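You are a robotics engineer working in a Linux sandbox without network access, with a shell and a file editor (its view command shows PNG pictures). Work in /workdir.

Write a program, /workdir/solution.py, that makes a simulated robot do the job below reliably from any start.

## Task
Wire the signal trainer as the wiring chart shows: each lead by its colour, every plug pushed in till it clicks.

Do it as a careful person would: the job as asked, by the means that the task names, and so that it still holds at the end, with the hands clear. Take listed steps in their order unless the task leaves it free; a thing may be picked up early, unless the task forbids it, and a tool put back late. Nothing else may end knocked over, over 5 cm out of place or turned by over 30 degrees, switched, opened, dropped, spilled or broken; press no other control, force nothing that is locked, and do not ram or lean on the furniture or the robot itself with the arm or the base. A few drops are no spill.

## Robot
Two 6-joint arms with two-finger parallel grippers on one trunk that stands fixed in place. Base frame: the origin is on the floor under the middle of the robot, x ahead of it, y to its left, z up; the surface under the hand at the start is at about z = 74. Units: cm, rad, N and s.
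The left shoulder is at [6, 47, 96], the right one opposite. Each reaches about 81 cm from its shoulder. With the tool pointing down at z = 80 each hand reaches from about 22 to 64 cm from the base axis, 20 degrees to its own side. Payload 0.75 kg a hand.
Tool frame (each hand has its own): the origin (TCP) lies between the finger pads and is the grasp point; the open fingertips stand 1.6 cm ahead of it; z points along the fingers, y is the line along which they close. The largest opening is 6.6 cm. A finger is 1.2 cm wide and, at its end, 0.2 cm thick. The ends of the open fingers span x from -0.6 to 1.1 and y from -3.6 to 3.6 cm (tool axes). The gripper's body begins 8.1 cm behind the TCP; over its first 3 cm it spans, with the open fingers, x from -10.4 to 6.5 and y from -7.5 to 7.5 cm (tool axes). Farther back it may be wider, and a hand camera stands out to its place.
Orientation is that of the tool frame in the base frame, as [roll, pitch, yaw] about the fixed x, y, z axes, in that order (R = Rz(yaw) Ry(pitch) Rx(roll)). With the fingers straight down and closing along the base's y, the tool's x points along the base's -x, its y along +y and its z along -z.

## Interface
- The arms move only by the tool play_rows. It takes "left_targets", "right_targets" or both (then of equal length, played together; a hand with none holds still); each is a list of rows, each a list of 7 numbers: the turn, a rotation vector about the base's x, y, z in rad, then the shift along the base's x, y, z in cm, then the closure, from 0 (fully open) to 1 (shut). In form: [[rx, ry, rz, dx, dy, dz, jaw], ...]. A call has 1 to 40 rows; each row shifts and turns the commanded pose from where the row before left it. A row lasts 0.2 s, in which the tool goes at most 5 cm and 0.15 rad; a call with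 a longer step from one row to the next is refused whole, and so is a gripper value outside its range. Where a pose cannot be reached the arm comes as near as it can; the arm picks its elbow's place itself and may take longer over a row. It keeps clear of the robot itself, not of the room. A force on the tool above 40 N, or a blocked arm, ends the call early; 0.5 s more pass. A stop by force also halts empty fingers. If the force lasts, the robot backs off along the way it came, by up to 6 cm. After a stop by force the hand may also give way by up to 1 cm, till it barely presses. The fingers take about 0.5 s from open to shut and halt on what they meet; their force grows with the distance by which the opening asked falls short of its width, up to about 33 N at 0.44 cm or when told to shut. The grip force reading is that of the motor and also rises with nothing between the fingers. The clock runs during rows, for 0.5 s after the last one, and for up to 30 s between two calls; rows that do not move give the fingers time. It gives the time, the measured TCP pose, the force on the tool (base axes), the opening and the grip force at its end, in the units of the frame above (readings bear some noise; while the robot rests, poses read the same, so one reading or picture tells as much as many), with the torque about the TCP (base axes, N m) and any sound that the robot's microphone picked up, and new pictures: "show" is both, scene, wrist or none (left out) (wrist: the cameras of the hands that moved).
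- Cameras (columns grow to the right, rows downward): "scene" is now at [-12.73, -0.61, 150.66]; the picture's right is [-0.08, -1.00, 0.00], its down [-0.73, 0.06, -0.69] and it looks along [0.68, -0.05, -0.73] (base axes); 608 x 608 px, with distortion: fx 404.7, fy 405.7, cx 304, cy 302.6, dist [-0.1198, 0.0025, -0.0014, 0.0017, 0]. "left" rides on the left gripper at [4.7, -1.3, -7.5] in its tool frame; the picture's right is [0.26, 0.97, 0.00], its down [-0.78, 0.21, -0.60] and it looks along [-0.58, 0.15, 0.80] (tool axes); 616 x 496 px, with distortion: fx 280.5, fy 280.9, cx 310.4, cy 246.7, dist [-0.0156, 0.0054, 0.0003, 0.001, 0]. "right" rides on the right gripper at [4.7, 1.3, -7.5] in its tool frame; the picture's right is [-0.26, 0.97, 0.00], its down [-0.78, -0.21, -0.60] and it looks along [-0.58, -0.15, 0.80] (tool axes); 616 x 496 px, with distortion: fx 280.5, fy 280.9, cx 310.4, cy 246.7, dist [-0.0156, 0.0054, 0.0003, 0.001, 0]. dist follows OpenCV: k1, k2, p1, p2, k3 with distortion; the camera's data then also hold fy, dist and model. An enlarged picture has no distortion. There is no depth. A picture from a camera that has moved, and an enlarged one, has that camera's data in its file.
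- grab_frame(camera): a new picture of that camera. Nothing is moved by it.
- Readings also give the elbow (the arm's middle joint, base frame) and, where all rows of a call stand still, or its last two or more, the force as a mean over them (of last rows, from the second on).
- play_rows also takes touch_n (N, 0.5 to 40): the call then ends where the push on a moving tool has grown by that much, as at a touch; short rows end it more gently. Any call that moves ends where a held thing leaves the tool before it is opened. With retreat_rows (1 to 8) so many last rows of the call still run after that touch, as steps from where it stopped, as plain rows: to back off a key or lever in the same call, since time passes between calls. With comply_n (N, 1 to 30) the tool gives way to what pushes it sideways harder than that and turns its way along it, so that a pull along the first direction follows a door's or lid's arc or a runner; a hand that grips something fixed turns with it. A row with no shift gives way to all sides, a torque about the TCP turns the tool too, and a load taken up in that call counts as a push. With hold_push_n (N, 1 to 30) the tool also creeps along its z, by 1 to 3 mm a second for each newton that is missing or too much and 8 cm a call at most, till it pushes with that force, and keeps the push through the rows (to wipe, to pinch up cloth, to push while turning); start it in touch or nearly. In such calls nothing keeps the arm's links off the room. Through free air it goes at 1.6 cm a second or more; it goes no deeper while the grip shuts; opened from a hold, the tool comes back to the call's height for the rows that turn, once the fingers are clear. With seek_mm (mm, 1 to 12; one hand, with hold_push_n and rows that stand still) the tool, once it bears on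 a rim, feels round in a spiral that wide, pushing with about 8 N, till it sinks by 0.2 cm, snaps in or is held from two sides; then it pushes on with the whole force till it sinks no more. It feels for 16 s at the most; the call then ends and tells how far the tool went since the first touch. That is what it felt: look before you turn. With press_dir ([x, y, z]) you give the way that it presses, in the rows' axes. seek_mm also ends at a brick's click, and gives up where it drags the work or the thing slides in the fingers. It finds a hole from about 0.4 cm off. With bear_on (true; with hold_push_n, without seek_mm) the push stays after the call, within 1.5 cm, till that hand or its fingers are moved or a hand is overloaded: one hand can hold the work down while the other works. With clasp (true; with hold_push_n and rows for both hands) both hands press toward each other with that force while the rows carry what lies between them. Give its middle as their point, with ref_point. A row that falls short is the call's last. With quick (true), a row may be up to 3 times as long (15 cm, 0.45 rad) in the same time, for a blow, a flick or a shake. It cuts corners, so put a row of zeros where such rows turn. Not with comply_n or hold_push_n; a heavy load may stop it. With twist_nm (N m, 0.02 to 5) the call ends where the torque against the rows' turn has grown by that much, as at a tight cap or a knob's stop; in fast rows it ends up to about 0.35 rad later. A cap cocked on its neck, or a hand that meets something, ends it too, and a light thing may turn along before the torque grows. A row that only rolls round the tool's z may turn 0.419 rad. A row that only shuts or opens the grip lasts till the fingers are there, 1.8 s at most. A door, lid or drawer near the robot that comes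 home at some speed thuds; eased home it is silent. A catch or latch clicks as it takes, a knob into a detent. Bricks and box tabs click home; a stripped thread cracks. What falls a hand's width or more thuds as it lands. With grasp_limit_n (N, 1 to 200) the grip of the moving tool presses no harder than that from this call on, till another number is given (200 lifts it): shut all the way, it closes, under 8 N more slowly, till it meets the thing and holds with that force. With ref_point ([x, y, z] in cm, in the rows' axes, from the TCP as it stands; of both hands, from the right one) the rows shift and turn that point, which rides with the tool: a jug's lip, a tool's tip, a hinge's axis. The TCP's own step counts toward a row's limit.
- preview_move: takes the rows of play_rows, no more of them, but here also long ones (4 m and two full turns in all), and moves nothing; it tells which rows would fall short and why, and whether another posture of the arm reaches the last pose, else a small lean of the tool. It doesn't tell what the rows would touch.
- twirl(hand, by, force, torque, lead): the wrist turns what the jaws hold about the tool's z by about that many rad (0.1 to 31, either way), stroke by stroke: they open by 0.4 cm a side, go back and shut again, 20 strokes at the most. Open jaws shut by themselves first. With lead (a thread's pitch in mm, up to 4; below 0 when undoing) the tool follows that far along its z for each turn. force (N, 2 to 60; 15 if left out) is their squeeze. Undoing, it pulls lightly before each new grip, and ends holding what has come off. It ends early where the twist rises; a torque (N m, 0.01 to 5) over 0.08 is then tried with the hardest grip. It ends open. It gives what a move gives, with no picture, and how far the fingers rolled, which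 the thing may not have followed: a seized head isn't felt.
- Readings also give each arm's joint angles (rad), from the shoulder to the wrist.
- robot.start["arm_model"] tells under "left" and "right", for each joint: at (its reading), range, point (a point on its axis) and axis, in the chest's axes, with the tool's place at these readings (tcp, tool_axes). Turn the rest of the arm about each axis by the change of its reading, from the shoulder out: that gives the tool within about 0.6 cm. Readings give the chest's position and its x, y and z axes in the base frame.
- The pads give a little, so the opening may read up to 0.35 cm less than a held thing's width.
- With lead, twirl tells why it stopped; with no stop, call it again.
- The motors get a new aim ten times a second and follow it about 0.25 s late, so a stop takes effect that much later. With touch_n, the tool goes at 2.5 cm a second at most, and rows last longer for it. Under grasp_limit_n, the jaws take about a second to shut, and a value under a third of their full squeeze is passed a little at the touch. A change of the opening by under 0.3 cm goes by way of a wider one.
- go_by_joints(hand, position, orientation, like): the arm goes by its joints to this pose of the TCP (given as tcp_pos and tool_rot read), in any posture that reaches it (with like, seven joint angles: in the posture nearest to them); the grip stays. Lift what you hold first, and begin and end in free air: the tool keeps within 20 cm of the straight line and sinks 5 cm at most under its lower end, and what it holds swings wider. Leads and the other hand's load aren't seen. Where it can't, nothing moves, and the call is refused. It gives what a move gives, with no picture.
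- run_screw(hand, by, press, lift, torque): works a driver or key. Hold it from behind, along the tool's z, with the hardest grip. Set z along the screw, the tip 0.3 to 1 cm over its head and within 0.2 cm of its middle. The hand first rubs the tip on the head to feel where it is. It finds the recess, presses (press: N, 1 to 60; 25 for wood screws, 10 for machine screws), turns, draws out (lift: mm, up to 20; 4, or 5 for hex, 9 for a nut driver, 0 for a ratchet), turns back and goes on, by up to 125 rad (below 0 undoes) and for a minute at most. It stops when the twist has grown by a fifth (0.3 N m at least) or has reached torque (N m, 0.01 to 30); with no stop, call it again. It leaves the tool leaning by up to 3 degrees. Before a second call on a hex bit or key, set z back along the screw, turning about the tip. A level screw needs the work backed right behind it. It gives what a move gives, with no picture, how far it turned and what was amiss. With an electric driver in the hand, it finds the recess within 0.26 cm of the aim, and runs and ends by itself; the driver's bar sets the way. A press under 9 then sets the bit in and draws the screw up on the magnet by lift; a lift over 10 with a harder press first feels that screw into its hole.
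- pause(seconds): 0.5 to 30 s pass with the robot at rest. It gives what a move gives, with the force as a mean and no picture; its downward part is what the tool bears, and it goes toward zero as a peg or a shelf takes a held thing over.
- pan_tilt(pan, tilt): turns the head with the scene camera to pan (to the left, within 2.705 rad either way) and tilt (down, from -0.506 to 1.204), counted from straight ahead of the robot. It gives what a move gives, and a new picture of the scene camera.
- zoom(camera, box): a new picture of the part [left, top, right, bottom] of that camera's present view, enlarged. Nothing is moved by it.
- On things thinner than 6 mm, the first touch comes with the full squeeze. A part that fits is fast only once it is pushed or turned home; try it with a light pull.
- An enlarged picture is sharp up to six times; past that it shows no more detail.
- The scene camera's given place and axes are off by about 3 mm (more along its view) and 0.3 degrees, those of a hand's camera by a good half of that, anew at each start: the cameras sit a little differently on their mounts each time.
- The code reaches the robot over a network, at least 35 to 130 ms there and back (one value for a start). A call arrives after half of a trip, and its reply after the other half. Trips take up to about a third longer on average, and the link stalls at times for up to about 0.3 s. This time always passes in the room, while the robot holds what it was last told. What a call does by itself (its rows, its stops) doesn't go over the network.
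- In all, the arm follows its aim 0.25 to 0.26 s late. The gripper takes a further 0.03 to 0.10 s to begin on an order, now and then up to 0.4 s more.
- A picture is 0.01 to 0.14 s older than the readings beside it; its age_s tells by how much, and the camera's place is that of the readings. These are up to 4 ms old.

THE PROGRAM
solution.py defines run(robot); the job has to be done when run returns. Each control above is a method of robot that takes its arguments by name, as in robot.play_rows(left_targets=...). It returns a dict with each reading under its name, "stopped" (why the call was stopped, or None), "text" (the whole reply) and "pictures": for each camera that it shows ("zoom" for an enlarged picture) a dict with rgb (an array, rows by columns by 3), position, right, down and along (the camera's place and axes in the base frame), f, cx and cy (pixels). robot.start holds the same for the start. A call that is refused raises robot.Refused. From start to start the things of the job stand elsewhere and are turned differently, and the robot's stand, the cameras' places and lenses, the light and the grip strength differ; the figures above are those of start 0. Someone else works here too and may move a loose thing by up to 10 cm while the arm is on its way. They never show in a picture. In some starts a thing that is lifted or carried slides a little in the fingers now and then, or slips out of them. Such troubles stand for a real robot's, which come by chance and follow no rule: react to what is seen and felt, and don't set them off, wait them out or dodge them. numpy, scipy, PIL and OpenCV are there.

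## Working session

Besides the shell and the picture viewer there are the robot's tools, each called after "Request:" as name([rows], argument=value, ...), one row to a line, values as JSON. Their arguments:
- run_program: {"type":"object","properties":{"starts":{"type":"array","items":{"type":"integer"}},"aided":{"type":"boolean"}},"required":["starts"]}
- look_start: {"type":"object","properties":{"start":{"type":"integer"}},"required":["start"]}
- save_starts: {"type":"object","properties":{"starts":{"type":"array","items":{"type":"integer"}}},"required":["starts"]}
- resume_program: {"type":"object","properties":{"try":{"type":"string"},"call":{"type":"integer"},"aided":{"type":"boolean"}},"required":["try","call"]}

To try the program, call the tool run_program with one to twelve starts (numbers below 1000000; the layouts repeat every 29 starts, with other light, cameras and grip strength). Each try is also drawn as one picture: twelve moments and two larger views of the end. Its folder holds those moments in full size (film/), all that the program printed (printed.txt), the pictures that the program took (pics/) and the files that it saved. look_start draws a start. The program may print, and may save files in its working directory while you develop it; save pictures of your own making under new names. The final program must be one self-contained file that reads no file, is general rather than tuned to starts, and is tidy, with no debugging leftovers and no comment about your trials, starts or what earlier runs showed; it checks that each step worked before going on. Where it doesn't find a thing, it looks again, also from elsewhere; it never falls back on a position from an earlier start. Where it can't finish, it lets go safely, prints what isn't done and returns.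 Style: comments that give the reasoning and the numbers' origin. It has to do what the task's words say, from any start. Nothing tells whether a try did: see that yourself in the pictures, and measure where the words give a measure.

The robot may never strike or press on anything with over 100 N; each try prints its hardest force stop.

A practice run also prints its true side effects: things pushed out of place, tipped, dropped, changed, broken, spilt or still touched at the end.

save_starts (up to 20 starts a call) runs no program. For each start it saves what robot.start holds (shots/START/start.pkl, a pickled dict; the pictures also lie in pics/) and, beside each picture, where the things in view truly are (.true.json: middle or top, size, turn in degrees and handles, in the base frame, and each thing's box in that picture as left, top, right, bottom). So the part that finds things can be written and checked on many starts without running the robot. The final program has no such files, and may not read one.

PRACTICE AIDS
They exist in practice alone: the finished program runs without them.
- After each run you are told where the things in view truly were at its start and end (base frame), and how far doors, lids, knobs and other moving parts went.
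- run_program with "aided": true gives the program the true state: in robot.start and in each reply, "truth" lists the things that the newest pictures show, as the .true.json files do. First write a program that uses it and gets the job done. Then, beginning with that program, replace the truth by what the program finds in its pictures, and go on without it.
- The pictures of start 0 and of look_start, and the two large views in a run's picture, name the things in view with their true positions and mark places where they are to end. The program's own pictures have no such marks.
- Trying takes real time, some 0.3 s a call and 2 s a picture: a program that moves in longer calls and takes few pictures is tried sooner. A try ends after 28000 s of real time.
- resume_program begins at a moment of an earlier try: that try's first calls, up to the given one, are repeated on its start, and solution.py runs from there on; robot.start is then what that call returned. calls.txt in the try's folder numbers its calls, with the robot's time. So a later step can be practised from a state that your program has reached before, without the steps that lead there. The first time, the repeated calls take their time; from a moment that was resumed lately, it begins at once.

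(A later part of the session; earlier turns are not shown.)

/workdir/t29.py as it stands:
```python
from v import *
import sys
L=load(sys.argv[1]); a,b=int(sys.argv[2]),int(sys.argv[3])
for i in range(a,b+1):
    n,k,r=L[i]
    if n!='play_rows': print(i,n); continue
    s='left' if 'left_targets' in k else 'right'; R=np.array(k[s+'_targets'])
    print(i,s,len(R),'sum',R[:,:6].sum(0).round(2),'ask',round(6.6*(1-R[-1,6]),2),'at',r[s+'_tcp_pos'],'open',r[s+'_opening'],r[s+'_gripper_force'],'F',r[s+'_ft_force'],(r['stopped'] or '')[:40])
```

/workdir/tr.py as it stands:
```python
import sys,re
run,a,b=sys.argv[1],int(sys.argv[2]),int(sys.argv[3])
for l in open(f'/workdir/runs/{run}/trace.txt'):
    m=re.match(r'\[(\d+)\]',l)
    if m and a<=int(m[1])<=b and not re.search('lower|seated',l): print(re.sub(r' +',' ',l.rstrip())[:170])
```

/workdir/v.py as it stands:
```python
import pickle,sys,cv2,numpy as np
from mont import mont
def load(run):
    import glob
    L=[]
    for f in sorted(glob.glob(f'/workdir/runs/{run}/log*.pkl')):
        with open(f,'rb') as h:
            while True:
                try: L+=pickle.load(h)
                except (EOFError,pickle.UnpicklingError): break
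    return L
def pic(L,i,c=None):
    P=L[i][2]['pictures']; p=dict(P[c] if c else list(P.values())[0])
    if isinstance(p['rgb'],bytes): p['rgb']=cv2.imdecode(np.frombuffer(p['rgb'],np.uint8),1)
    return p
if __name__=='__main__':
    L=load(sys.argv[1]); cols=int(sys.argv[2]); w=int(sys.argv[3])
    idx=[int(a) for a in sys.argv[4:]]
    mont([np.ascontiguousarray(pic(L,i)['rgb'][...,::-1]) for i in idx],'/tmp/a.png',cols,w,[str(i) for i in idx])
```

```bash
cd /workdir && cat src/g_plan.py
```

```text
# ---------------------------------------------------------------- how to hold a plug, and where

GRIP_OPENING = 2.4       # leaves 5 mm on each side of a plug's body
CONE_OPENING = 1.6       # and the same beside its cone
GRIP_PLACES = (0, -0.7, 0.9, -2.7, -3.5)      # along a plug; only the first two will do for pushing it in
# A plug goes in with the hand's camera over its pin.  The fingers then have to slant by this much
# for the camera to stay in front of the trainer; more would put the hand's bracket on the bench.
PLUG_IN_PITCH = np.radians(28)
# Places of the pin's tip (before the socket, outward from it, over it) from which the hand's camera
# sees the socket and its label beside the pin.  The camera is rolled, and sees farther inward.
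LOOKOUTS = ((2.7, 1.5, 6.0), (1.2, 2.6, 6.0), (4.2, 2.0, 6.0))
HOVER = 9.0
HANGING = BENCH + LEAD_SPAN + PIN_TIP      # height of a held plug when the pin of the other just touches
LAID_LENGTH = 40.0       # the hand's way over the bench while it lets a lead down; a little taut
TRAIL = 6.5              # the stiff lead hangs so far behind the plug that is held level
ROBOT_FRONT, ROBOT_TOP = 18.3, 83.5      # the robot's own base plate, measured from a hand's camera

# over: the camera is on the pin's side.  pitch: the fingers slant toward the pin.  lean: the hand
# rolls about the plug, to its left.  at: where along the plug the pads meet it.  back: how far the
# plug is first drawn back, from under a strand that lies across it.
Hold = namedtuple("Hold", "over pitch lean at back", defaults=[0])


def opening_for(at):
    return CONE_OPENING if at < -2.5 else GRIP_OPENING


@functools.cache
def tool_on_plug(hold):
    """The tool's pose in the frame of a lying plug, with a fingertip just on the bench."""
    rolled = turn([-hold.lean, 0, 0])
    axes = rolled @ turn([0, -hold.pitch, 0]) @ np.diag([1, -1, -1] if hold.over else [-1, 1, -1])
    lowest = (np.vstack(fingers(opening_for(hold.at))) @ axes.T)[:, 2].min()
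    pads = axes @ [0.27, 0, 1.0]
    return Pose(rolled @ [hold.at - pads[0], 0, (-BODY_SIDE - lowest) / np.cos(hold.lean)], axes)


def raised(plug, hold, height):
    """The tool's pose so high over its grasp of a plug, the plug staying between the fingers."""
    return plug.upright() @ tool_on_plug(hold).shifted(turn([-hold.lean, 0, 0]) @ UP * height)


def lifted_off(plug, hold):
    """The tool's pose once it has taken a plug up."""
    return raised(plug, hold, 3.0).shifted(-hold.back * plug.upright().R[:, 0])


def plug_before(socket, lean, gap, rise=0.0):
    """A plug's pose with its pin so far in front of a socket; a gap below 0 is inside it."""
    return socket @ Pose([-PIN_TIP - gap, 0, rise], turn([-lean, 0, 0]))


def plug_looking(socket, lean, arm, lookout):
    gap, aside, rise = lookout
    return plug_before(socket, lean, gap) @ Pose([0, aside * arm.outward, rise], np.eye(3))


def between(*corners):
    """Points about 1 cm apart along the lines from corner to corner."""
    corners = np.array(corners, float)
    return np.vstack([np.linspace(a, b, int(np.linalg.norm(b - a)) + 2) for a, b in zip(corners, corners[1:])])


# The hand behind its fingers, from the job sheet: finger rails, camera, bracket and motor.
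HAND = np.vstack([between([x, -y, z], [x, y, z], [-x2, y, z], [-x2, -y, z], [x, -y, z]) for x, x2, y, z in (
    (2.5, 2.5, 7.5, -8.1), (2.5, 2.5, 7.5, -11), (6.5, 10.4, 2.6, -8.1), (6.5, 10.4, 2.6, -13), (3, 3, 3, -20))])


class Room:
    """What a hand has to keep clear of, as boxes in the trainer's frame."""

    def __init__(self, face, filled):
        self.frame, floor = face.frame, BENCH - SOCKET_HEIGHT
        left, right = face.places.max() + 3.2, face.places.min() - 3.2
        boxes = [([0, right, floor], [8, left, TRAINER_TOP - SOCKET_HEIGHT]),
                 ([2, right, floor], [8, left, TRAINER_TOP + 2.3 - SOCKET_HEIGHT]),     # button, sensors, lamp
                 ([6, -200, floor], [60, 200, 60])]                                     # the charts behind it
        boxes += [([CONE_END - BODY_HALF - 1, face.places[k] - 0.8, -0.8], [0, face.places[k] + 0.8, 0.8]) for k in filled]
        self.low, self.high = map(np.array, zip(*boxes))

    def clearance(self, tool, opening, held=None):
        """The least gap between hand and room, after allowing for a slant that is 3 degrees off."""
        blades = [between(*((x, side * (opening / 2 + thick), z) for x, z, thick in (*FINGER[0], FINGER[0][0])))
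                  for side in (-1, 1)]
        load = [] if held is None else [held.out(between([CONE_END, 0, -BODY_SIDE], [PIN_TIP, 0, -BODY_SIDE]))]
        own = np.vstack([HAND, *blades, *load])
        points = tool.out(own)
        local = self.frame.into(points)[:, None]
        gaps = np.maximum(self.low - local, local - self.high).max(-1).min(-1)
        gaps = np.minimum(gaps, np.maximum(points[:, 0] - ROBOT_FRONT, points[:, 2] - ROBOT_TOP))
        gaps[:len(HAND)] = np.minimum(gaps[:len(HAND)], points[:len(HAND), 2] - BENCH)
        return np.min(gaps - 0.05 * np.linalg.norm(own, axis=1))


Direct = namedtuple("Direct", "cost colour plug arm hold socket lean track")
Relay = namedtuple("Relay", "cost colour plug arm hold place hold_there")
PLUG_IN_HOLD = Hold(True, PLUG_IN_PITCH, 0, 0)


def remembered(method):
    """For a planner's answers, which hold as long as its one look at the bench does."""
    @functools.wraps(method)
    def answer(self, *question):
        if (method, question) not in self.memory:
            self.memory[method, question] = method(self, *question)
        return self.memory[method, question]
    return answer


class Planner:
    """Chooses the next plug, with hand and hold, from what one look at the bench shows.

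    A lead that lies under another and is carried back over it hooks into it, and both go taut.  So
    each lead is first drawn out by one plug till it hangs free, is laid down on top of the others on
    the way to its socket, and is finished before the next one is begun.

    A plug goes straight into its socket where one hand can do that.  Otherwise it is first laid
    down again, pointing at the trainer, where the hand for that socket can take it."""

    def __init__(self, arms, face, room, bench, past):
        """past holds the steps that put no plug in; they are not repeated lightly."""
        self.arms, self.face, self.room, self.bench, self.past = arms, face, room, bench, past
        self.memory = {}

    def tried(self, colour, plug, within):
        return [old for old in self.past if old.colour == colour and np.linalg.norm(old.plug.p - plug.p) < within]

    @remembered
    def socket_ways(self, index):
        """(cost, arm, lean) of each arm's easiest way to push a plug into a socket, the best first."""
        socket, held, best = self.face.socket(index), tool_on_plug(PLUG_IN_HOLD), []
        for arm in self.arms:
            ways = []
            for lean in np.radians(np.arange(-35, 36, 5)):
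                tools = [plug @ held for plug in (plug_looking(socket, lean, arm, LOOKOUTS[0]),
                                                  plug_before(socket, lean, 3), plug_before(socket, lean, -PIN_DEPTH))]
                strain = max(arm.strain(tool) for tool in tools)
                if strain < 1.1 and self.room.clearance(tools[-1], GRIP_OPENING) > 0:
                    ways.append((strain ** 2 + 4 * lean ** 2, arm, lean))
            best += sorted(ways, key=first)[:1]
        return sorted(best, key=first)

    @remembered
    def clutter(self, colour, plug):
        """For each place at which a plug may be held: (cost of what lies in the fingers' way, Hold.back)."""
        bench = self.bench
        own = cv2.dilate(bench.cover(plug, (BODY, CONE, STUB, PIN)), bench.disc(0.9))
        foreign = np.max([like for other, like in bench.like.items() if other not in (colour, "black")], axis=0)
        taken = np.maximum(foreign, np.maximum(1 - bench.bare, bench.core("black")) * (1 - own) * bench.known)
        # A strand gives way to a finger; what is as wide as a plug stops it.
        solid = cv2.morphologyEx(np.uint8(taken > 0.5), cv2.MORPH_OPEN, bench.disc(1.25))

        def seen(layer, x, y):
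            x, y = np.broadcast_arrays(x, y)
            return bench.at(layer, plug.out(np.stack([x, y, np.where(abs(y) < BODY_SIDE, 0.5, -0.3)], -1)))

        found, slant = {}, np.arange(-1.5, 1.6, 0.1)
        for at in GRIP_PLACES:
            pads, ahead = np.arange(at - 1.2, at + 1.05, 0.1)[:, None], np.arange(at + 0.3, PIN_TIP - 0.3, 0.1)[:, None]
            half = opening_for(at) / 2
            strands = seen(taken, pads, np.linspace(-1, 1, 28) * (half + 0.5)).mean()
            blocks = seen(solid, pads, np.outer((-1, 1), half + np.array([-0.1, 0.1, 0.3])).ravel()).mean()
            crossed = np.minimum(seen(taken, ahead + slant, 1.9), seen(taken, ahead - slant, -1.9)).max() > 0.6
            found[at] = (25 * strands + 30 * blocks + 1.5 * crossed, 5.5 * crossed)
        return found

    def overhang(self, tool):
        """How much of the hand hangs low over other work, such as the tray, which is 7 cm high at most."""
        points = tool.out(HAND)
        under = self.bench.at(self.bench.bulky, points * [1, 1, 0] + UP * LYING)
        return float(np.sum(under * (points[:, 2] < BENCH + 8))) / 10

    def holds(self, arm, colour, plug, overs, pitches, places):
        """(cost, hold) for each way in which this arm can pick up a plug, the cheapest first."""
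        found = []
        for over, pitch, lean, at in itertools.product(overs, pitches, np.radians([0, -10, 10, -20, 20, -27, 27]), places):
            clutter, back = self.clutter(colour, plug)[at]
            hold = Hold(over, pitch, lean, at, back)
            tool = raised(plug, hold, 0)
            strain = max(arm.strain(tool), arm.strain(raised(plug, hold, HOVER)))
            if strain < 1:
                gap = min(self.room.clearance(pose, opening_for(at)) for pose in (tool, raised(plug, hold, 3), lifted_off(plug, hold)))
                if gap > -0.25:
                    failures = sum(abs(old.hold.at - at) < 0.7 for old in self.tried(colour, plug, 1.5))
                    found.append((strain ** 2 + 8 * lean ** 2 + 0.3 * abs(at) + clutter + 1.5 * failures
                                  + 7 * max(0.55 - gap, 0) + 3 * self.overhang(tool), hold))
        return sorted(found, key=first)

    @staticmethod
    def turns_short(arm, start, goal):
        """Whether the hand gets there by the short way round, which does not wind up the lead."""
        return abs(arm.posture(goal).roll - arm.posture(start).roll) < np.pi

    @remembered
    def free_room(self, colour):
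        """A map of the distance to anything but this lead."""
        bench = self.bench
        own = cv2.dilate(np.uint8(bench.like[colour] > 0.3), bench.disc(0.9))
        taken = np.uint8((bench.bare < 0.5) & (own == 0) | ~bench.known)
        return cv2.distanceTransform(1 - taken, cv2.DIST_L2, 5) * bench.CELL

    def clear_round(self, colour, plug):
        return self.bench.at(self.free_room(colour), plug.out([[-1.5, 0, 0], [0, 0, 0], [1.5, 0, 0]])).min()

    @staticmethod
    def aloft(arm, place):
        """The easiest pose in which a hand holds a plug high up: about as it goes in, but tipped up."""
        tools = [(level_pose(*place, swing * arm.outward).nudged([0, 0, 0, 0, -tip, 0]) @ tool_on_plug(PLUG_IN_HOLD), tip + swing)
                 for tip in (0, 0.25, 0.5, 0.75) for swing in (0, 0.3, 0.6)]
        return min(tools, key=lambda option: arm.strain(option[0]) + 0.3 * option[1])[0]

    @remembered
    def laying(self, colour, arm, index, other):
        """(cost, poses) of the best way to let a hanging lead down, toward the socket of its held plug.

        The hand sinks as fast as it goes, first along a clear lane and then toward the socket.  That
        leaves the loose plug in the lane, if it can be on the side of its own socket."""
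        socket, toward = self.face.socket(index), np.sign(self.face.places[other] - self.face.places[index])
        ways = []
        for side, back, bend in itertools.product((1, -1), np.arange(15, 29, 1.5), range(-18, 13, 6)):
            rest = np.hypot(back - TRAIL - 6, bend)
            far = side * (bend + LAID_LENGTH - rest)
            loose = socket @ level_pose(-back, far - 4 * side, LYING - SOCKET_HEIGHT, side * 1.3)
            free = self.bench.at(self.free_room(colour), loose.out(between([-4, 0, 0], [4, 0, 0])))
            tool = raised(loose, PLUG_IN_HOLD, 0)
            onward = min([cost + hand.strain(tool) ** 2 for cost, hand, _ in self.socket_ways(other)] + [4])
            cost = (onward + 5 * (side != toward) + 0.003 * bend ** 2 + 0.25 * np.mean(np.maximum(4 - free, 0) ** 2)
                    + 3 * self.overhang(tool) + 3 * max(2 - self.room.clearance(tool, GRIP_OPENING), 0)
                    + 0.7 * max(BENCH_EDGE + 9 - loose.p[0], 0)
                    + 9 * self.bench.at(self.bench.bulky, loose.out(between([-9, 0, 0], [7, 0, 0]))).max())
            ways.append((cost, socket.out([[TRAIL - back, far, HANGING - SOCKET_HEIGHT], [TRAIL - back, side * bend, 6 + rest]])))
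        best = (np.inf, None)
        for cost, places in sorted(ways, key=first):
            if cost < best[0]:
                track = [self.aloft(arm, place) for place in places]
                best = min(best, (cost + 3 * max(map(arm.strain, track)) ** 4, track), key=first)
        return best

    def drawing(self, arm, plug, hold):
        """Poses that draw a lead out along itself, till its other plug hangs over the highest strand."""
        ahead = plug.R[:, 0] * [0, 1, 0]      # never toward the trainer
        start = min((raised(plug, hold, 12).shifted(out * ahead) for out in (6, 3, 0)), key=lambda tool: max(arm.strain(tool), 0.7))
        x, y, _ = plug.p + 4 * ahead
        return [start, self.aloft(arm, [np.clip(x, 34, 44), arm.outward * np.clip(arm.outward * y, 12, 36), HANGING + 6])]

    def socket_costs(self, colour, index, other):
        """(cost, arm, lean, track) for each arm's way to a socket; other is the lead's other open one."""
        for cost, arm, lean in self.socket_ways(index):
            laying, track = (0, []) if other is None else self.laying(colour, arm, index, other)
            yield cost + laying, arm, lean, track

    def direct(self, colour, plug, index, other):
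        """The ways to take a plug from where it lies into a socket."""
        for cost, arm, lean, track in self.socket_costs(colour, index, other):
            goal = plug_before(self.face.socket(index), lean, 0) @ tool_on_plug(PLUG_IN_HOLD)
            for more, hold in self.holds(arm, colour, plug, [True], [PLUG_IN_PITCH], GRIP_PLACES[:2])[:4]:
                if abs(hold.lean) < 0.36 and more < 3 and self.turns_short(arm, raised(plug, hold, 0), goal):
                    yield Direct(cost + more, colour, plug, arm, hold, index, lean, track and self.drawing(arm, plug, hold) + track)

    def resting_places(self, colour, index, other, anchor):
        """(cost, pose) of clear places from which a plug can go straight into this socket."""
        socket, places = self.face.socket(index), []
        for (cost, arm, *_), back, aside, heading in itertools.product(
                self.socket_costs(colour, index, other), np.arange(11, 28, 2.0), np.arange(-30, 31, 2.5), (0.1, 0.6)):
            plug = socket @ level_pose(-back, aside, LYING - SOCKET_HEIGHT, heading * arm.outward)
            free = self.clear_round(colour, plug)
            if free < 0.5 or anchor is not None and np.linalg.norm(plug.p - anchor) > 0.72 * LEAD_SPAN:
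                continue
            if anchor is not None:      # on the wrong side of its seated plug the lead would curl
                cost += 0.3 * max(6 - np.sign(socket.p[1] - anchor[1]) * (plug.p[1] - anchor[1]), 0)
            # The lead is springy and may swing a plug round a little when it is let go.
            strain = max(arm.strain(raised(plug.nudged([0, 0, 0, 0, 0, swing]), PLUG_IN_HOLD, 0)) for swing in (-0.35, 0.35))
            if strain < 1 and self.room.clearance(raised(plug, PLUG_IN_HOLD, 0), GRIP_OPENING) > 1.2:
                places.append((cost + strain ** 2 + 0.03 * np.hypot(back, aside) + 0.5 * max(3.5 - free, 0) ** 2, plug))
        return sorted(places, key=first)

    def refuge(self, step, plug, anchor):
        """(place, hold) for laying down a plug that did not go in; at worst, where it came from."""
        places = [(cost + 0.1 * np.linalg.norm(place.p - plug.p), place, PLUG_IN_HOLD)
                  for cost, place in self.resting_places(step.colour, step.socket, None, anchor)
                  if step.arm.strain(raised(place, PLUG_IN_HOLD, 0)) < 1]
        return min(places + [(20, step.plug, step.hold)], key=first)[1:]

    def aside(self, step):
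        """The clearest place a little behind where a plug lay, which gets it out from under a strand."""
        places = [(-1, step.plug)]
        for back, side in ((3, 4.5), (3, -4.5), (6, 3.5), (6, -3.5), (6, 0)):
            place = step.plug.nudged([-back, side, 0, 0, 0, 0])
            tool = raised(place, step.hold, 0)
            if step.arm.strain(tool) < 1 and self.room.clearance(tool, GRIP_OPENING) > 0.5 and place.p[0] > BENCH_EDGE + 5:
                places.append((self.clear_round(step.colour, place), place))
        return max(places, key=first)[1]

    def relay(self, colour, plug, places):
        """The easiest way of each arm and each side of its hand to lay a plug on one of these places."""
        for arm, over in itertools.product(self.arms, (False, True)):
            holds = self.holds(arm, colour, plug, [over], np.radians([0, -15, 15, 28]), GRIP_PLACES)
            options = []
            for cost, hold in holds[:6]:
                start, found = raised(plug, hold, 0), len(options)
                for (more, place), lean in itertools.product(places, np.radians([0, -18, 18])):
                    there = hold._replace(lean=lean)
                    tool = raised(place, there, 0)
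                    strain = max(arm.strain(tool), arm.strain(raised(place, there, 4)))
                    if strain < 1 and self.turns_short(arm, start, tool) and self.room.clearance(tool, GRIP_OPENING) > 1:
                        options.append(Relay(cost + more + strain ** 2 + 5 * lean ** 2 + abs(hold.pitch) + 3 * self.overhang(tool)
                                             + 0.03 * np.linalg.norm(place.p - plug.p), colour, plug, arm, hold, place, there))
                    if len(options) > found + 30:
                        break
            yield from sorted(options, key=first)[:1]

    def hazards(self, plugs, seated):
        """For each plug of a loose lead, the cost of the strands that lifting it would take along.

        A loose lead that is lifted too may fall off the bench, so what lies on top goes first.  Of two
        that are twisted together, an end that passes over first comes free; one that passes under
        first winds the other lead round itself."""
        ends = {plug: colour for colour in plugs if colour not in seated for plug in plugs[colour]}
        clear = {plug: self.bench.followed(colour, plug) for plug, colour in ends.items()}
        stops = {plug: points[np.argmax(distances(points, plug.p))] for plug, points in clear.items()}
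        buried = [plug for plug, colour in ends.items() if any(
            distances(self.bench.followed(colour, plug, under=seated), end.p).min() > 4 for end in plugs[colour])]
        costs = {}
        for plug, colour in ends.items():
            costs[plug] = np.interp(np.linalg.norm(stops[plug] - plug.p), (8, 20, 35, 40), (4, 1, 0.5, 0))
            if plug in buried:
                over = any(ends[other] != colour and distances(clear[plug], stops[other]).min() < 1.0 for other in buried)
                costs[plug] = 3 * costs[plug] + (4 if over else 22)
        return costs

    def next_step(self, plugs, sockets, seated):
        """The best step, or None.  For each colour: its loose plugs, its open sockets, its seated plug."""
        def urgency(colour):
            """A lead with one end in is finished first.  Then the rearmost comes, before loops cover
            it; close under the sockets it would be out of reach once other plugs stand over it."""
            gaps = [-self.face.frame.into(plug.p)[0] for plug in plugs[colour]]
            return 20 if colour in seated else 3 * ramp(min(gaps), 9, 5) - 0.5 * np.mean(gaps)

        def total(step):
            cost = step.cost - urgency(step.colour)
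            if isinstance(step, Relay):      # the plug still has to be put in
                cost += 2.5 if step.colour in seated else 4 + 0.15 * np.linalg.norm(step.place.p - step.plug.p)
            same = [old for old in self.tried(step.colour, step.plug, 5) if type(old) is type(step)]
            return cost + 1.5 * len(same) ** 2 + 2 * sum(old.arm is step.arm and old.hold == step.hold for old in same)

        best, step, hazards = np.inf, None, self.hazards(plugs, seated)
        for colour in sorted((colour for colour in plugs if plugs[colour]), key=urgency, reverse=True):
            ends = list(itertools.permutations(sockets[colour])) if len(sockets[colour]) > 1 else [(*sockets[colour], None)]
            for kind, plug, (index, other) in itertools.product((Direct, Relay), plugs[colour], ends):
                extra = hazards.get(plug, 0)
                # Planning is slow, so what would not win even in its best case is left out.
                least = min(map(first, self.socket_costs(colour, index, other)), default=np.inf) + extra - urgency(colour)
                if least + (0 if kind is Direct else 3 if colour in seated else 5) < best:
                    options = (self.direct(colour, plug, index, other) if kind is Direct else
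                               self.relay(colour, plug, self.resting_places(colour, index, other, seated.get(colour))))
                    best, step = min([(best, step), *((total(option) + extra, option) for option in options)], key=first)
        return step
```

```bash
cd /workdir && sed -n 1,230p src/h_job.py
```

```text
# ---------------------------------------------------------------- the job

HEAD_POSES = ((0.0, 0.85), (0.0, 0.7), (0.2, 0.8), (-0.2, 0.8))      # pan and tilt
MOST_STEPS = 26
# The hand's camera looks down on the pin, so it tells the tip's height only to 1.5 mm, against
# 0.3 mm sideways.  The tip is therefore set down this much too high, and feels its way down.
FEEL_FROM = (0.22, 0.4, 0.3)


class Insertion:
    """The last millimetres, with the pin's tip in touch.  They go by the arm's readings alone."""

    def __init__(self, arm, socket):
        self.arm, self.socket, self.origin = arm, socket, arm.pose
        self.start = self.tip
        self.asked = np.r_[self.start, 0]      # the tip's place and the push that the command stands for

    @property
    def tip(self):
        return self.socket.into((self.arm.pose @ self.arm.held).out([PIN_TIP, 0, 0]))

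    def ask(self, place, push):
        """Lead the command to where the tip, if held at this place, pushes so hard; 1.3 N a row."""
        poses, goal = [], np.r_[place, push]
        for *at, force in np.linspace(self.asked, goal, int(abs(push - self.asked[3]) / 1.3) + 2):
            pose = self.origin.shifted(self.socket.R @ (at - self.start))
            poses.append(self.arm.leading(pose, force * self.socket.R[:, 0], self.socket.out(at)))
        self.asked = goal
        self.arm.play(rows_through(poses))
        trace("  ask", goal, self.tip, self.arm.force, self.arm.link.heard)

    def feel(self, aim):
        """Draw the tip down the socket under a light push; whether it dropped into the hole."""
        self.ask([-0.05, 0, aim], 0.5)
        for height in aim - np.arange(0, 0.65, 0.08):
            self.ask([-0.05, 0, height], 4)
            if self.tip[0] > 0.17:
                return True
        # The tip may hang in the hole's mouth, held by the very pull that drew it down.
        self.ask([0.35, *self.tip[1:]], 3)
        return self.tip[0] > 0.22

    def push_home(self):
        """The pin slides freely for 9 mm; then its catch takes 8 to 12 N.  A pin that lags is jammed."""
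        across = self.tip[1:]
        for depth, push in ((0.6, 3), (0.9, 3), (1.2, 8), (1.25, 12), (1.3, 15), (1.3, 18)):
            self.ask([depth, *across], push)
            if "snap" in self.arm.link.heard or not depth - 0.35 < self.tip[0] < PIN_DEPTH + 0.6:
                break

    def run(self, aim):
        """Whether the plug's catch has taken."""
        link, home = self.arm.link, PIN_DEPTH - 0.35
        link.heard = ""
        try:
            if self.feel(aim):
                self.push_home()
        except Setback:      # the robot may stop the hardest push just as the catch takes; that unloads the arm
            self.asked = np.r_[self.tip, 0]
        if self.tip[0] > home and "snap" not in link.heard:
            # A click can go unheard.  A plug that has caught stands a light pull.
            self.ask([self.tip[0], *self.asked[1:3]], -5)
        # Left loaded, the hand would spring away when it opens.
        self.ask([self.tip[0], *self.asked[1:3]], 0)
        return self.tip[0] > home and "pop" not in link.heard


class Job:
    def __init__(self, robot):
        self.link = Link(robot)
        self.arms = [Arm(self.link, side) for side in ("left", "right")]
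        self.face = self.wiring = self.room = self.view = None
        self.filled = {}         # socket -> colour of the plug in it
        self.past = []           # the steps that put no plug in
        self.sighted = {}        # colour -> a plug that a hand has just found lying otherwise than planned

    # ---- looking with the head

    def park_pose(self, arm):
        """Beside its own shoulder a hand hides nothing of the leads; it keeps its wrist's roll."""
        pose = Pose([30, 42 * arm.outward, 100], np.diag([-1, 1, -1]))
        twist = np.clip(arm.posture(arm.pose).roll, -2.4, 2.4) - arm.posture(pose).roll
        return pose.nudged([0, 0, 0, 0, 0, twist])

    def park(self):
        for arm in self.arms:
            for opening in (0.5, 4.0, 2.0, None):
                try:
                    if self.room is None:
                        arm.move(self.park_pose(arm), speed=4.0)
                    elif np.linalg.norm(arm.pose.p - self.park_pose(arm).p) > 4:
                        self.travel(arm, self.park_pose(arm), HOVER)
                    break
                except Setback as setback:
                    if opening is None:
                        raise
                    # A strand round the fingers goes slack when they close, one between them when they open.
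                    print(f"While drawing back, {setback}.")
                    with contextlib.suppress(Setback):
                        arm.move(arm.pose.shifted(UP * np.clip(BENCH + 5 - arm.pose.p[2], -3, 0)), opening=opening, speed=1.0)
                        arm.move(arm.pose.shifted(-7 * arm.pose.R[:, 2]), speed=1.0)

    def aim_head(self, pan, tilt):
        self.view = Picture(self.link.call("pan_tilt", pan=pan, tilt=tilt)["pictures"]["scene"])

    def bench_pictures(self):
        """Two enlarged pictures, which hold the bench as far as the arms reach."""
        halves = ([[x, side * y, BENCH] for x in (21, 60) for y in (-2, 52)] for side in (-1, 1))
        return [self.link.zoom("scene", self.view.box_round(np.array(half), 0)) for half in halves]

    def study(self, pictures):
        """Find the sockets and read the chart; whether that worked."""
        row = find_row(pictures)
        if row is None:
            return False
        frame, reach = row[0], row[1] + 8
        thirds = ([[0, reach * (middle + y), z] for y in (-0.35, 0.35) for z in (-3, 3)] for middle in (-2 / 3, 0, 2 / 3))
        face = Face(frame, reach, [self.link.zoom("scene", self.view.box_round(frame.out(third), 0)) for third in thirds])
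        bars = chart_bars(self.view, frame)
        if len(bars) < 2:
            return False
        ends = np.vstack(list(bars.values()))
        middle, half = (ends.min(0) + ends.max(0)) / 2, 1.35 * np.ptp(ends[:, 0])
        self.wiring = read_chart(self.link.zoom("scene", self.view.box(middle - half, middle + half, 0)), face)
        self.face, self.room = face, Room(face, self.filled)
        return self.wiring is not None

    def map_bench(self, pictures, low=(16, -58), high=(60, 58), hidden=None):
        bench = BenchMap(pictures, low, high, hidden)
        # The trainer, and the plugs that are in it, are not part of the bench.
        local = self.face.frame.into(bench.points)
        beside = (local[..., 1] > self.face.places.max() + 3.2) | (local[..., 1] < self.face.places.min() - 3.2)
        bench.known &= local[..., 0] < np.where(beside, 6, -0.4)
        for index in self.filled:
            seated = plug_before(self.face.socket(index), 0, -PIN_DEPTH)
            bench.known &= cv2.dilate(bench.cover(seated, (BODY, CONE)), bench.disc(1.0)) == 0
        return bench

    def loose_plugs(self, bench, colour, least):
        """(score, pose) of this lead's plugs on a map, leaving out the one that is in its socket."""
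        seated = [self.face.socket(index).p for index in self.filled if self.filled[index] == colour]
        return [(score, plug) for score, plug in bench.plugs(colour)
                if score > least and all(np.linalg.norm(plug.p - place) > 6 for place in seated)]

    def search(self, colour, found):
        """Look with the hands for a plug that the head does not see well; found is what the head saw."""
        for arm in self.arms:
            for x, y in ((42, 28), (42, 8), (28, 8), (28, 28)):
                if max(map(first, found), default=0) < 0.55:
                    # Near the robot the camera stands on the far side, and looks back under the base plate.
                    spot = level_pose(x, y * arm.outward, LYING, 0.7 * arm.outward)
                    self.travel(arm, raised(spot, Hold(x < 35, 0, 0, 0), 15), HOVER, opening=WIDEST)
                    picture = self.link.look(arm.side)
                    bench = self.map_bench([picture], spot.p[:2] - 16, spot.p[:2] + 16, arm.hides(picture))
                    found = found + self.loose_plugs(bench, colour, 0.35)
            self.park()
        return [plug for _, plug in sorted(found, key=first)[-1:]]

    # ---- moving

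    def travel(self, arm, goal, height, opening=None):
        """Go to a pose by the first way that is clear: straight, or at least so high over the bench."""
        start = arm.pose

        def lifted(pose, level):
            return pose.shifted(UP * max(level - pose.p[2], 0))

        def drawn_in(pose, level):
            home = np.array([34, 22 * arm.outward, level])
            return Pose(home + (lifted(pose, level).p - home) * 0.6, pose.R)

        ways = []
        for level in BENCH + height + np.array([0, 3, 7]):
            ways += [[lifted(start, level), lifted(goal, level), goal],
                     [lifted(start, level), drawn_in(start, level), drawn_in(goal, level), lifted(goal, level), goal]]
        risks = []
        for way in ways:
            way[:] = [b for a, b in zip([start, *way], way) if np.abs(a.step_to(b)).max() > 0.01]
            poses = [pose for a, b in zip([start, *way], way) for pose in arm.way(a, b, 2.0)] or [goal]
            # The ends were planned with their own margins; between them the readings may be 2 cm off.
            ends = [min(np.linalg.norm(pose.p - start.p), np.linalg.norm(pose.p - goal.p)) for pose in poses]
            risks.append(max(max(min(0.4 * end - 1, 2) - self.room.clearance(pose, opening or arm.opening, arm.held),
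                                 5 * (arm.strain(pose) - 1.25)) for pose, end in zip(poses, ends)))
            if risks[-1] <= 0:
                break
        trace("  travel", arm.side, goal.p, np.array(risks))
        arm.move(*(ways[int(np.argmin(risks))] or [goal]), opening=opening, speed=3.5 if arm.held is None else 2.0)

    # ---- picking up and laying down

    def lying_plug(self, arm, colour, expected):
        """The plug near where it is expected, as the hand's camera sees it from above."""
        picture = self.link.look(arm.side)
        hidden = arm.hides(picture)
        bench = BenchMap([picture], expected.p[:2] - 10, expected.p[:2] + 10, hidden)
        self.sighted = {}
        for _, lying in self.loose_plugs(bench, colour, 0.35):
            pose, share = fit_rolled_plug(picture, colour, lying, [1, 1, 1.5, 0.05, 0.1, 0.2], hidden)
            trace("  hover fit", pose.p, angles(pose), share)
            step = expected.step_to(lying)
            if share > 0.4 and np.linalg.norm(step[:2]) < 4.5 and abs(step[5]) < 0.6:
                return pose
            if share > 0.6:
                self.sighted.setdefault(colour, lying)
        raise Setback(f"the {colour} plug does not lie as it was seen")

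    def refit(self, arm, colour, plug, spread, fit=fit_plug):
        picture = arm.plug_view(plug)
        fitted, share = fit(picture, colour, plug, spread, arm.hides(picture))
        trace("  refit", plug.step_to(fitted) * [1, 1, 1, 57, 57, 57], angles(fitted), share)
        if share < 0.28:
            raise Setback(f"the {colour} plug does not show where it should")
        return fitted

    def pick(self, step):
        """Take a plug from the bench; by how much the readings put the bench too high."""
        arm, colour, hold, exact = step.arm, step.colour, step.hold, isinstance(step, Direct)
        self.travel(arm, raised(step.plug, hold, HOVER), HOVER, opening=4.5)
        plug = self.lying_plug(arm, colour, step.plug)
        for _ in range(2):
            arm.move(raised(plug, hold, 3.5), opening=opening_for(hold.at), speed=2.0)
            plug = self.refit(arm, colour, plug, [0.4, 0.4, 0.7, 0.04, 0.2, 0.1], fit_rolled_plug)
            arm.move(raised(plug, hold, 2.7), speed=1.0)
            # The camera's own mount leaves the plug's height up to 0.9 cm in doubt, so the bench is felt.
            arm.lower(raised(plug, hold, height) for height in np.arange(2.3, -0.6, -0.4))
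            if exact:
                plug = self.refit(arm, colour, plug, [0.2, 0.2, 0.3, 0.04, 0.1, 0.05])
            miss = plug.upright().R.T @ (raised(plug, hold, 0).p - arm.pose.p)
```

```bash
cd /workdir && sed -n 231,460p src/h_job.py
```

```text
            trace("  grasp miss", miss)
            # Stopped higher than that, a finger stands on the plug itself or on another lead.
            if miss[2] > -1.0:
                break
        held, self.sighted = arm.pose.inverse() @ plug, {}
        arm.grip(0.0)
        trace("  gripped", arm.opening)
        # The body reads 1.2 cm across its flats and 1.7 across its edges.
        if not (1.08 if exact else 0.15) < arm.opening < 1.8:
            raise Setback(f"the fingers closed to {arm.opening} cm on the {colour} plug")
        # The pads centre the plug and turn it along themselves; on its flats they also square it up.
        pin = unit(held.R[:, 0] * [1, 0, 1])
        arm.held = Pose(held.p * [1, 0, 1], turn(np.cross(held.R[:, 0], pin)) @ held.R)
        if arm.opening < 1.3:
            arm.held = arm.held.unrolled([0, -1 if hold.over else 1, 0])
        arm.move(arm.pose.shifted(lifted_off(plug, hold).p - raised(plug, hold, 0).p), speed=2.0)
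        return plug.p[2] - miss[2] - LYING

    def let_go(self, arm):
        """Open just enough to free the plug, and draw the fingers back along themselves."""
        arm.held = None
        arm.grip(max(CONE_OPENING, arm.opening + 1.1) if arm.asked == 0 else arm.asked)
        arm.move(arm.pose.shifted(-4.5 * arm.pose.R[:, 2]), speed=1.5)

    def lay_down(self, arm, place, hold):
        self.travel(arm, raised(place, hold, 3.0), 7.0)
        arm.lower(raised(place, hold, height) for height in np.arange(1.3, -0.8, -0.4))
        self.let_go(arm)

    def relay(self, step):
        self.lay_down(step.arm, step.place.shifted(UP * self.pick(step)), step.hold_there)

    def recover(self, step, planner):
        """After a setback: lay what the hand holds on the bench, and draw the fingers back."""
        arm = step.arm
        for attempt in range(3):
            try:
                if arm.held is None or arm.opening < 0.15 or attempt == 2:
                    return self.let_go(arm)
                plug = arm.pose @ arm.held
                if self.face.frame.into(plug.out([PIN_TIP, 0, 0]))[0] > -2 and plug.p[2] < TRAINER_TOP:
                    arm.move(arm.pose.shifted(-3 * self.face.frame.R[:, 0]), speed=1.0)
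                if isinstance(step, Relay) or np.linalg.norm(plug.p - step.plug.p) < 9:
                    return self.lay_down(arm, planner.aside(step), step.hold)
                return self.lay_down(arm, *planner.refuge(step, plug, self.seated().get(step.colour)))
            except Setback as setback:
                print(f"While letting go, {setback}.")
                trace(f"SETBACK in recover {setback}")

    # ---- plugging in

    @staticmethod
    def covered(arm, picture):
        """What the fingers and the plug in them hide."""
        plug = arm.pose @ arm.held
        mask = paint(picture.rgb.shape[:2], [polygon(picture, plug, part) for part in (BODY, PIN)])
        return arm.hides(picture) | cv2.dilate(mask, round_kernel(0.2 * picture.scale(plug.p)))

    def socket_in_view(self, arm, index, expected):
        """A socket's pose as the hand's camera sees it, or None.  It is known by the labels round it."""
        face = self.face
        picture = arm.view(expected.out([[x, y, z] for x in (-2, 2) for y in (-5, 5) for z in (-1, 3)]), 280)
        hidden = self.covered(arm, picture)
        for disc in find_discs(picture, expected, 4.5, hidden):
            fits = [face.align(picture, hidden, disc, guess, self.filled)
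                    for guess in range(len(face.places)) if abs(guess - index) <= 1]
            (second, _), (match, frame) = sorted(fits, key=first)[-2:]
            trace("  labels", match, second)
            # The right labels match by over 0.9; a neighbour's can too, but with far more left over.
            if 1 - match < min(0.15, (1 - second) / 2):
                return frame @ face.frame.inverse() @ face.socket(index)
        return None

    def find_again(self, arm, index, socket):
        """A disc within a third of the way to the next is the same one; otherwise the labels decide."""
        picture = arm.view(socket.out(DISC * 3), 150)
        found = next(find_discs(picture, socket, 1.5, self.covered(arm, picture)), None)
        found = found or self.socket_in_view(arm, index, socket)
        if found is None:
            raise Setback("the socket does not show where it should")
        trace("  found", socket.step_to(found) * [1, 1, 1, 57, 57, 57], "tip", self.tip(arm, found))
        return found

    def refit_socket(self, arm, index, socket):
        picture = arm.view(socket.out(DISC * 1.5), 105)
        fitted, share = fit_disc(picture, socket, [0.2, 0.2, 0.2, 0.005, 0.02, 0.02], self.covered(arm, picture))
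        trace("  disc", socket.step_to(fitted)[:3], share, "tip", self.tip(arm, fitted), angles(fitted.inverse() @ arm.pose @ arm.held))
        return fitted if share > 0.4 else self.find_again(arm, index, socket)

    @staticmethod
    def tip(arm, socket):
        """The pin's tip in the socket's frame: its depth, and how far it is left of the axis and over it."""
        return socket.into((arm.pose @ arm.held).out([PIN_TIP, 0, 0]))

    def plug_in(self, step):
        arm, expected = step.arm, self.face.socket(step.socket)

        def tool(plug):
            return plug @ arm.held.unrolled([0, -1, 0]).inverse()

        self.pick(step)
        self.measure_plug(arm, step.colour)
        held = arm.pose @ arm.held
        if strand_on_plug(arm.plug_view(held), step.colour, held, arm.pose, arm.opening):
            raise Setback(f"another lead came up on the {step.colour} plug")
        if step.track:
            arm.move(*step.track, speed=2.0)
        for lookout in LOOKOUTS:
            self.travel(arm, tool(plug_looking(expected, step.lean, arm, lookout)), HOVER)
            socket = self.socket_in_view(arm, step.socket, expected)
            if socket is not None:
                break
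        else:
            raise Setback("the hand's camera does not find the socket")
        trace("  socket", expected.step_to(socket) * [1, 1, 1, 57, 57, 57])
        for aim in FEEL_FROM:
            arm.move(*(tool(plug_before(socket, step.lean, *at)) for at in ((3.2, 2.0), (2.2, 1.4))), speed=1.5)
            self.measure_plug(arm, step.colour)
            if self.room.clearance(tool(plug_before(expected, step.lean, -PIN_DEPTH)), arm.opening) < -0.6:
                raise Setback(f"the {step.colour} plug sits badly in the fingers")
            socket = self.find_again(arm, step.socket, socket)
            # Going only forward and down keeps every joint on one side of its play.
            for gap, rise in ((1.4, 0.5), (0.8, 0.2), (0.4, 0.05)):
                arm.move(tool(plug_before(socket, step.lean, gap, aim + rise)), speed=0.25)
                socket = self.refit_socket(arm, step.socket, socket)
            arm.move(tool(plug_before(socket, step.lean, 0.15, aim)), speed=0.15)
            if Insertion(arm, socket).run(aim):
                self.filled[step.socket] = step.colour
                return self.let_go(arm)
            trace("  missed", self.tip(arm, socket))
            arm.move(arm.pose.shifted(-socket.R[:, 0] * (self.tip(arm, socket)[0] + 2)), speed=1.0)
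        raise Setback(f"the {step.colour} plug does not go in")

    def measure_plug(self, arm, colour):
        """See where the plug sits in the fingers; it may have shifted on its way or against a rim."""
        roll = 0.03 if arm.opening < 1.3 else 0.25
        arm.held = arm.pose.inverse() @ self.refit(arm, colour, arm.pose @ arm.held, [0.4, 0.15, 0.3, roll, 0.12, 0.03])

    # ---- the whole job

    def open_sockets(self):
        sockets = {colour: [index for index in pair if index not in self.filled] for colour, pair in self.wiring.items()}
        return {colour: indices for colour, indices in sockets.items() if indices}

    def seated(self):
        return {colour: self.face.socket(index).p for index, colour in self.filled.items()}

    def check_seated(self, pictures):
        """Strike off the plugs that no longer stand in their sockets."""
        for index, colour in list(self.filled.items()):
            x, y = np.meshgrid(np.arange(-3.5, 1, 0.25), np.linspace(-0.35, 0.35, 5))
            points = self.face.socket(index).out(np.stack([x, y, np.full_like(x, BODY_SIDE)], -1))
            picture = max(pictures, key=lambda picture: picture.sample(points)[1].sum())
            like = likeness(picture.sample(points)[0], colour, bench_colour(picture.rgb))
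            trace("  seated", index, colour, "".join(str(int(v * 9.9)) for v in like.mean(0)))
            if like[:, 6:13].mean() < 0.3:
                print(f"The {colour} plug has come out of its socket.")
                del self.filled[index]

    def next_step(self, planner):
        """Plan from what the head sees.  The hands look too where a begun lead, or all that are left, lack a plug."""
        sockets, seated = self.open_sockets(), self.seated()
        found = {colour: self.loose_plugs(planner.bench, colour, 0.35) for colour in sockets}
        for colour, seen in self.sighted.items():      # the hand saw it from far nearer
            found[colour] = [(1, seen)] + [hit for hit in found[colour] if np.linalg.norm(hit[1].p - seen.p) > 5]
        found = {colour: hits[:len(sockets[colour])] for colour, hits in found.items()}
        trace("PLUGS", *[f"{colour}:" + ",".join(f"{score:.2f}({pose.p[0]:.0f} {pose.p[1]:.0f} {angles(pose)[2]:.0f})" for score, pose in hits) for colour, hits in found.items()])
        plugs = {colour: [plug for score, plug in hits if score > 0.5] for colour, hits in found.items()}
        for colour in sockets:
            if colour in seated and not plugs[colour]:
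                plugs[colour] = self.search(colour, found[colour])
        step = planner.next_step(plugs, sockets, seated)
        if step is None:
            plugs = {colour: self.search(colour, found[colour][len(plugs[colour]):]) for colour in sockets}
            step = planner.next_step(plugs, sockets, seated)
        if step is None:
            raise Setback("no plug is in reach")
        return step

    def wire(self):
        self.park()
        for pan, tilt in HEAD_POSES:
            self.aim_head(pan, tilt)
            if self.study(self.bench_pictures()):
                break
        else:
            raise Setback("the sockets or the chart cannot be read")
        trace(self.wiring, self.face.frame.p)
        for steps_left in range(MOST_STEPS, -1, -1):
            pictures = self.bench_pictures()
            self.check_seated(pictures)
            if not self.open_sockets() or not steps_left:
                return
            self.room = Room(self.face, self.filled)
            planner = Planner(self.arms, self.face, self.room, self.map_bench(pictures), self.past)
            step = self.next_step(planner)
            try:
                (self.plug_in if isinstance(step, Direct) else self.relay)(step)
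            except Setback as setback:
                print(f"Setback: {setback}.")
                trace(f"SETBACK {setback}")
                self.recover(step, planner)
            if not isinstance(step, Direct) or step.socket not in self.filled:
                self.past.append(step)
            self.room = Room(self.face, self.filled)
            self.park()


def run(robot):
    job = Job(robot)
    try:
        job.wire()
    except Setback as setback:
        print(f"Giving up: {setback}.")
    if job.wiring is None:
        print("Not done: no lead is wired.")
    elif job.open_sockets():
        print(f"Not done: these leads still have a plug out: {', '.join(job.open_sockets())}.")
    else:
        print("All leads are wired.")
```

```bash
cd /workdir && python3 tr.py 024_start310 280 320; python3 t29.py 024_start310 296 310; python3 sc.py 2 024_start310:5,6,7,8,9,10
```

```text
[280] ask [ 0.9 -0.02 0.01 3. ] [ 0.81 -0.04 -0. ] [-17.5 13.9 4.1]
[281] ask [ 1.2 -0.02 0.01 8. ] [ 1.33 -0.01 -0.02] [-21.7 13.4 2. ] snap
[282] ask [ 1.33 -0.02 0.01 0. ] [ 1.38 -0.05 0. ] [-12.6 14.5 5.7] snap
[284] travel left [ 30. 42. 100.] [-3.18]
[287] PLUGS yellow:0.94(32 -23 -80),0.91(28 20 90) green:0.64(42 29 50) black:0.72(33 -9 -90),0.71(31 34 90)
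[287] PLAN Relay green [41.62 29. 74.65] 50.0 left [1. 0.49 0. 0. 0. ] cost 8.73 [39.91 -6.4 74.65] -6.0 0.31
[287] travel left [41.17 28.46 84.49] [-6.25]
[289] hover fit [40.96 28.36 74.15] [-0.2 0.1 49.2] 0.89
[291] refit [-0.14 0.26 -0.3 0.21 -4.77 -0.68] [ 0. -4.7 48.5] 0.81
[298] grasp miss [-0.04 0.02 -0.97]
[299] gripped 1.37
[300] travel left [39.34 -5.02 78.87] [-3.02]
[301] SETBACK the left hand was stopped: stopped in row 13 (left hand): the arm was blocked (hand on something outside); the commanded pose is now the measured one
[301] travel left [35.79 29.05 78.49] [-2.48]
[302] HEARD pop
[309] travel left [ 30. 42. 100.] [-4.19]
[312] PLUGS red:0.83(46 37 20) yellow:0.93(32 -23 -80),0.91(28 20 90) green:0.78(37 30 60) black:0.71(33 -9 -90),0.69(31 34 90)
[312] PLAN Direct red [46. 37.38 74.65] 20.0 left [ 1. 0.49 -0.17 0. 0. ] cost 1.5 0 -0.26
[312] travel left [45.93 35.49 84.57] [-6.15]
[314] hover fit [45.07 36.93 74.34] [-0.3 -0.5 23.8] 0.94
[316] refit [-0.19 -0.06 0.08 -1.15 0.5 -0.05] [-1.5 0. 23.7] 0.92
296 left 1 sum [-0.    0.   -0.01 -0.07 -0.   -0.42] ask 2.4 at [40.2, 27.81, 75.79] open 2.37 0.1 F [1.1, -1.9, 3.4] 
297 left 1 sum [ 0.01 -0.   -0.01 -0.19 -0.21 -0.46] ask 2.4 at [40.18, 27.78, 75.6] open 2.27 0.1 F [-3.1, 2.2, 12.3] 
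298 left 1 sum [0.   0.   0.   0.   0.   0.52] ask 2.4 at [40.15, 27.8, 75.6] open 2.37 0.0 F [5.4, -3.0, 3.9] 
299 left 1 sum [0. 0. 0. 0. 0. 0.] ask 0.0 at [40.1, 27.76, 75.63] open 1.37 30.2 F [3.4, -3.3, 1.9] 
300 left 3 sum [-0.02 -0.02  0.    0.09 -0.44  3.99] ask 0.0 at [39.91, 27.49, 78.86] open 1.36 30.1 F [5.8, -3.8, -7.2] 
301 left 24 sum [-3.600e-01 -3.000e-02 -9.400e-01 -6.100e-01 -3.243e+01 -1.290e+00] ask 0.0 at [44.19, 22.47, 78.98] open 1.39 30.2 F [9.2, -2.4, -7.3] stopped in row 13 (left hand): the arm w
302 left 13 sum [ 0.06  0.03  0.2  -8.73  6.94 -1.43] ask 0.0 at [34.96, 28.03, 78.93] open 1.34 30.5 F [1.3, -3.1, 4.5] 
303 left 6 sum [-0.   -0.    0.04  0.94  1.2  -2.14] ask 0.0 at [35.74, 29.44, 76.59] open 1.34 30.3 F [-2.8, 1.5, 4.1] 
304 left 1 sum [-0.02 -0.01 -0.01  0.3  -0.94 -0.03] ask 0.0 at [36.06, 28.82, 76.5] open 1.34 30.4 F [-3.4, 5.2, 3.3] 
305 left 3 sum [ 0.01  0.01  0.   -0.63  0.61 -0.68] ask 0.0 at [35.78, 28.88, 76.03] open 1.34 29.8 F [1.3, -0.2, 3.0] 
306 left 1 sum [ 0.   -0.    0.01  0.48 -0.03 -0.28] ask 0.0 at [35.77, 28.91, 75.77] open 1.38 29.8 F [-7.5, 5.1, 10.4] 
307 left 1 sum [0.  0.  0.  0.  0.  0.4] ask 0.0 at [35.8, 28.95, 75.8] open 1.37 30.4 F [-3.2, 3.9, 1.0] 
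308 left 1 sum [0. 0. 0. 0. 0. 0.] ask 2.47 at [35.8, 28.93, 75.8] open 2.46 0.3 F [-1.7, 2.1, 1.1] 
309 left 5 sum [-0.02 -0.02 -0.01 -1.19 -2.14  4.91] ask 2.47 at [34.5, 27.23, 80.05] open 2.47 0.0 F [1.0, -0.2, -7.2] 
310 left 12 sum [-0.55  0.11  1.13 -4.47 14.91 19.95] ask 2.47 at [30.25, 41.54, 100.28] open 2.47 0.2 F [0.8, -0.4, -6.8] 
```

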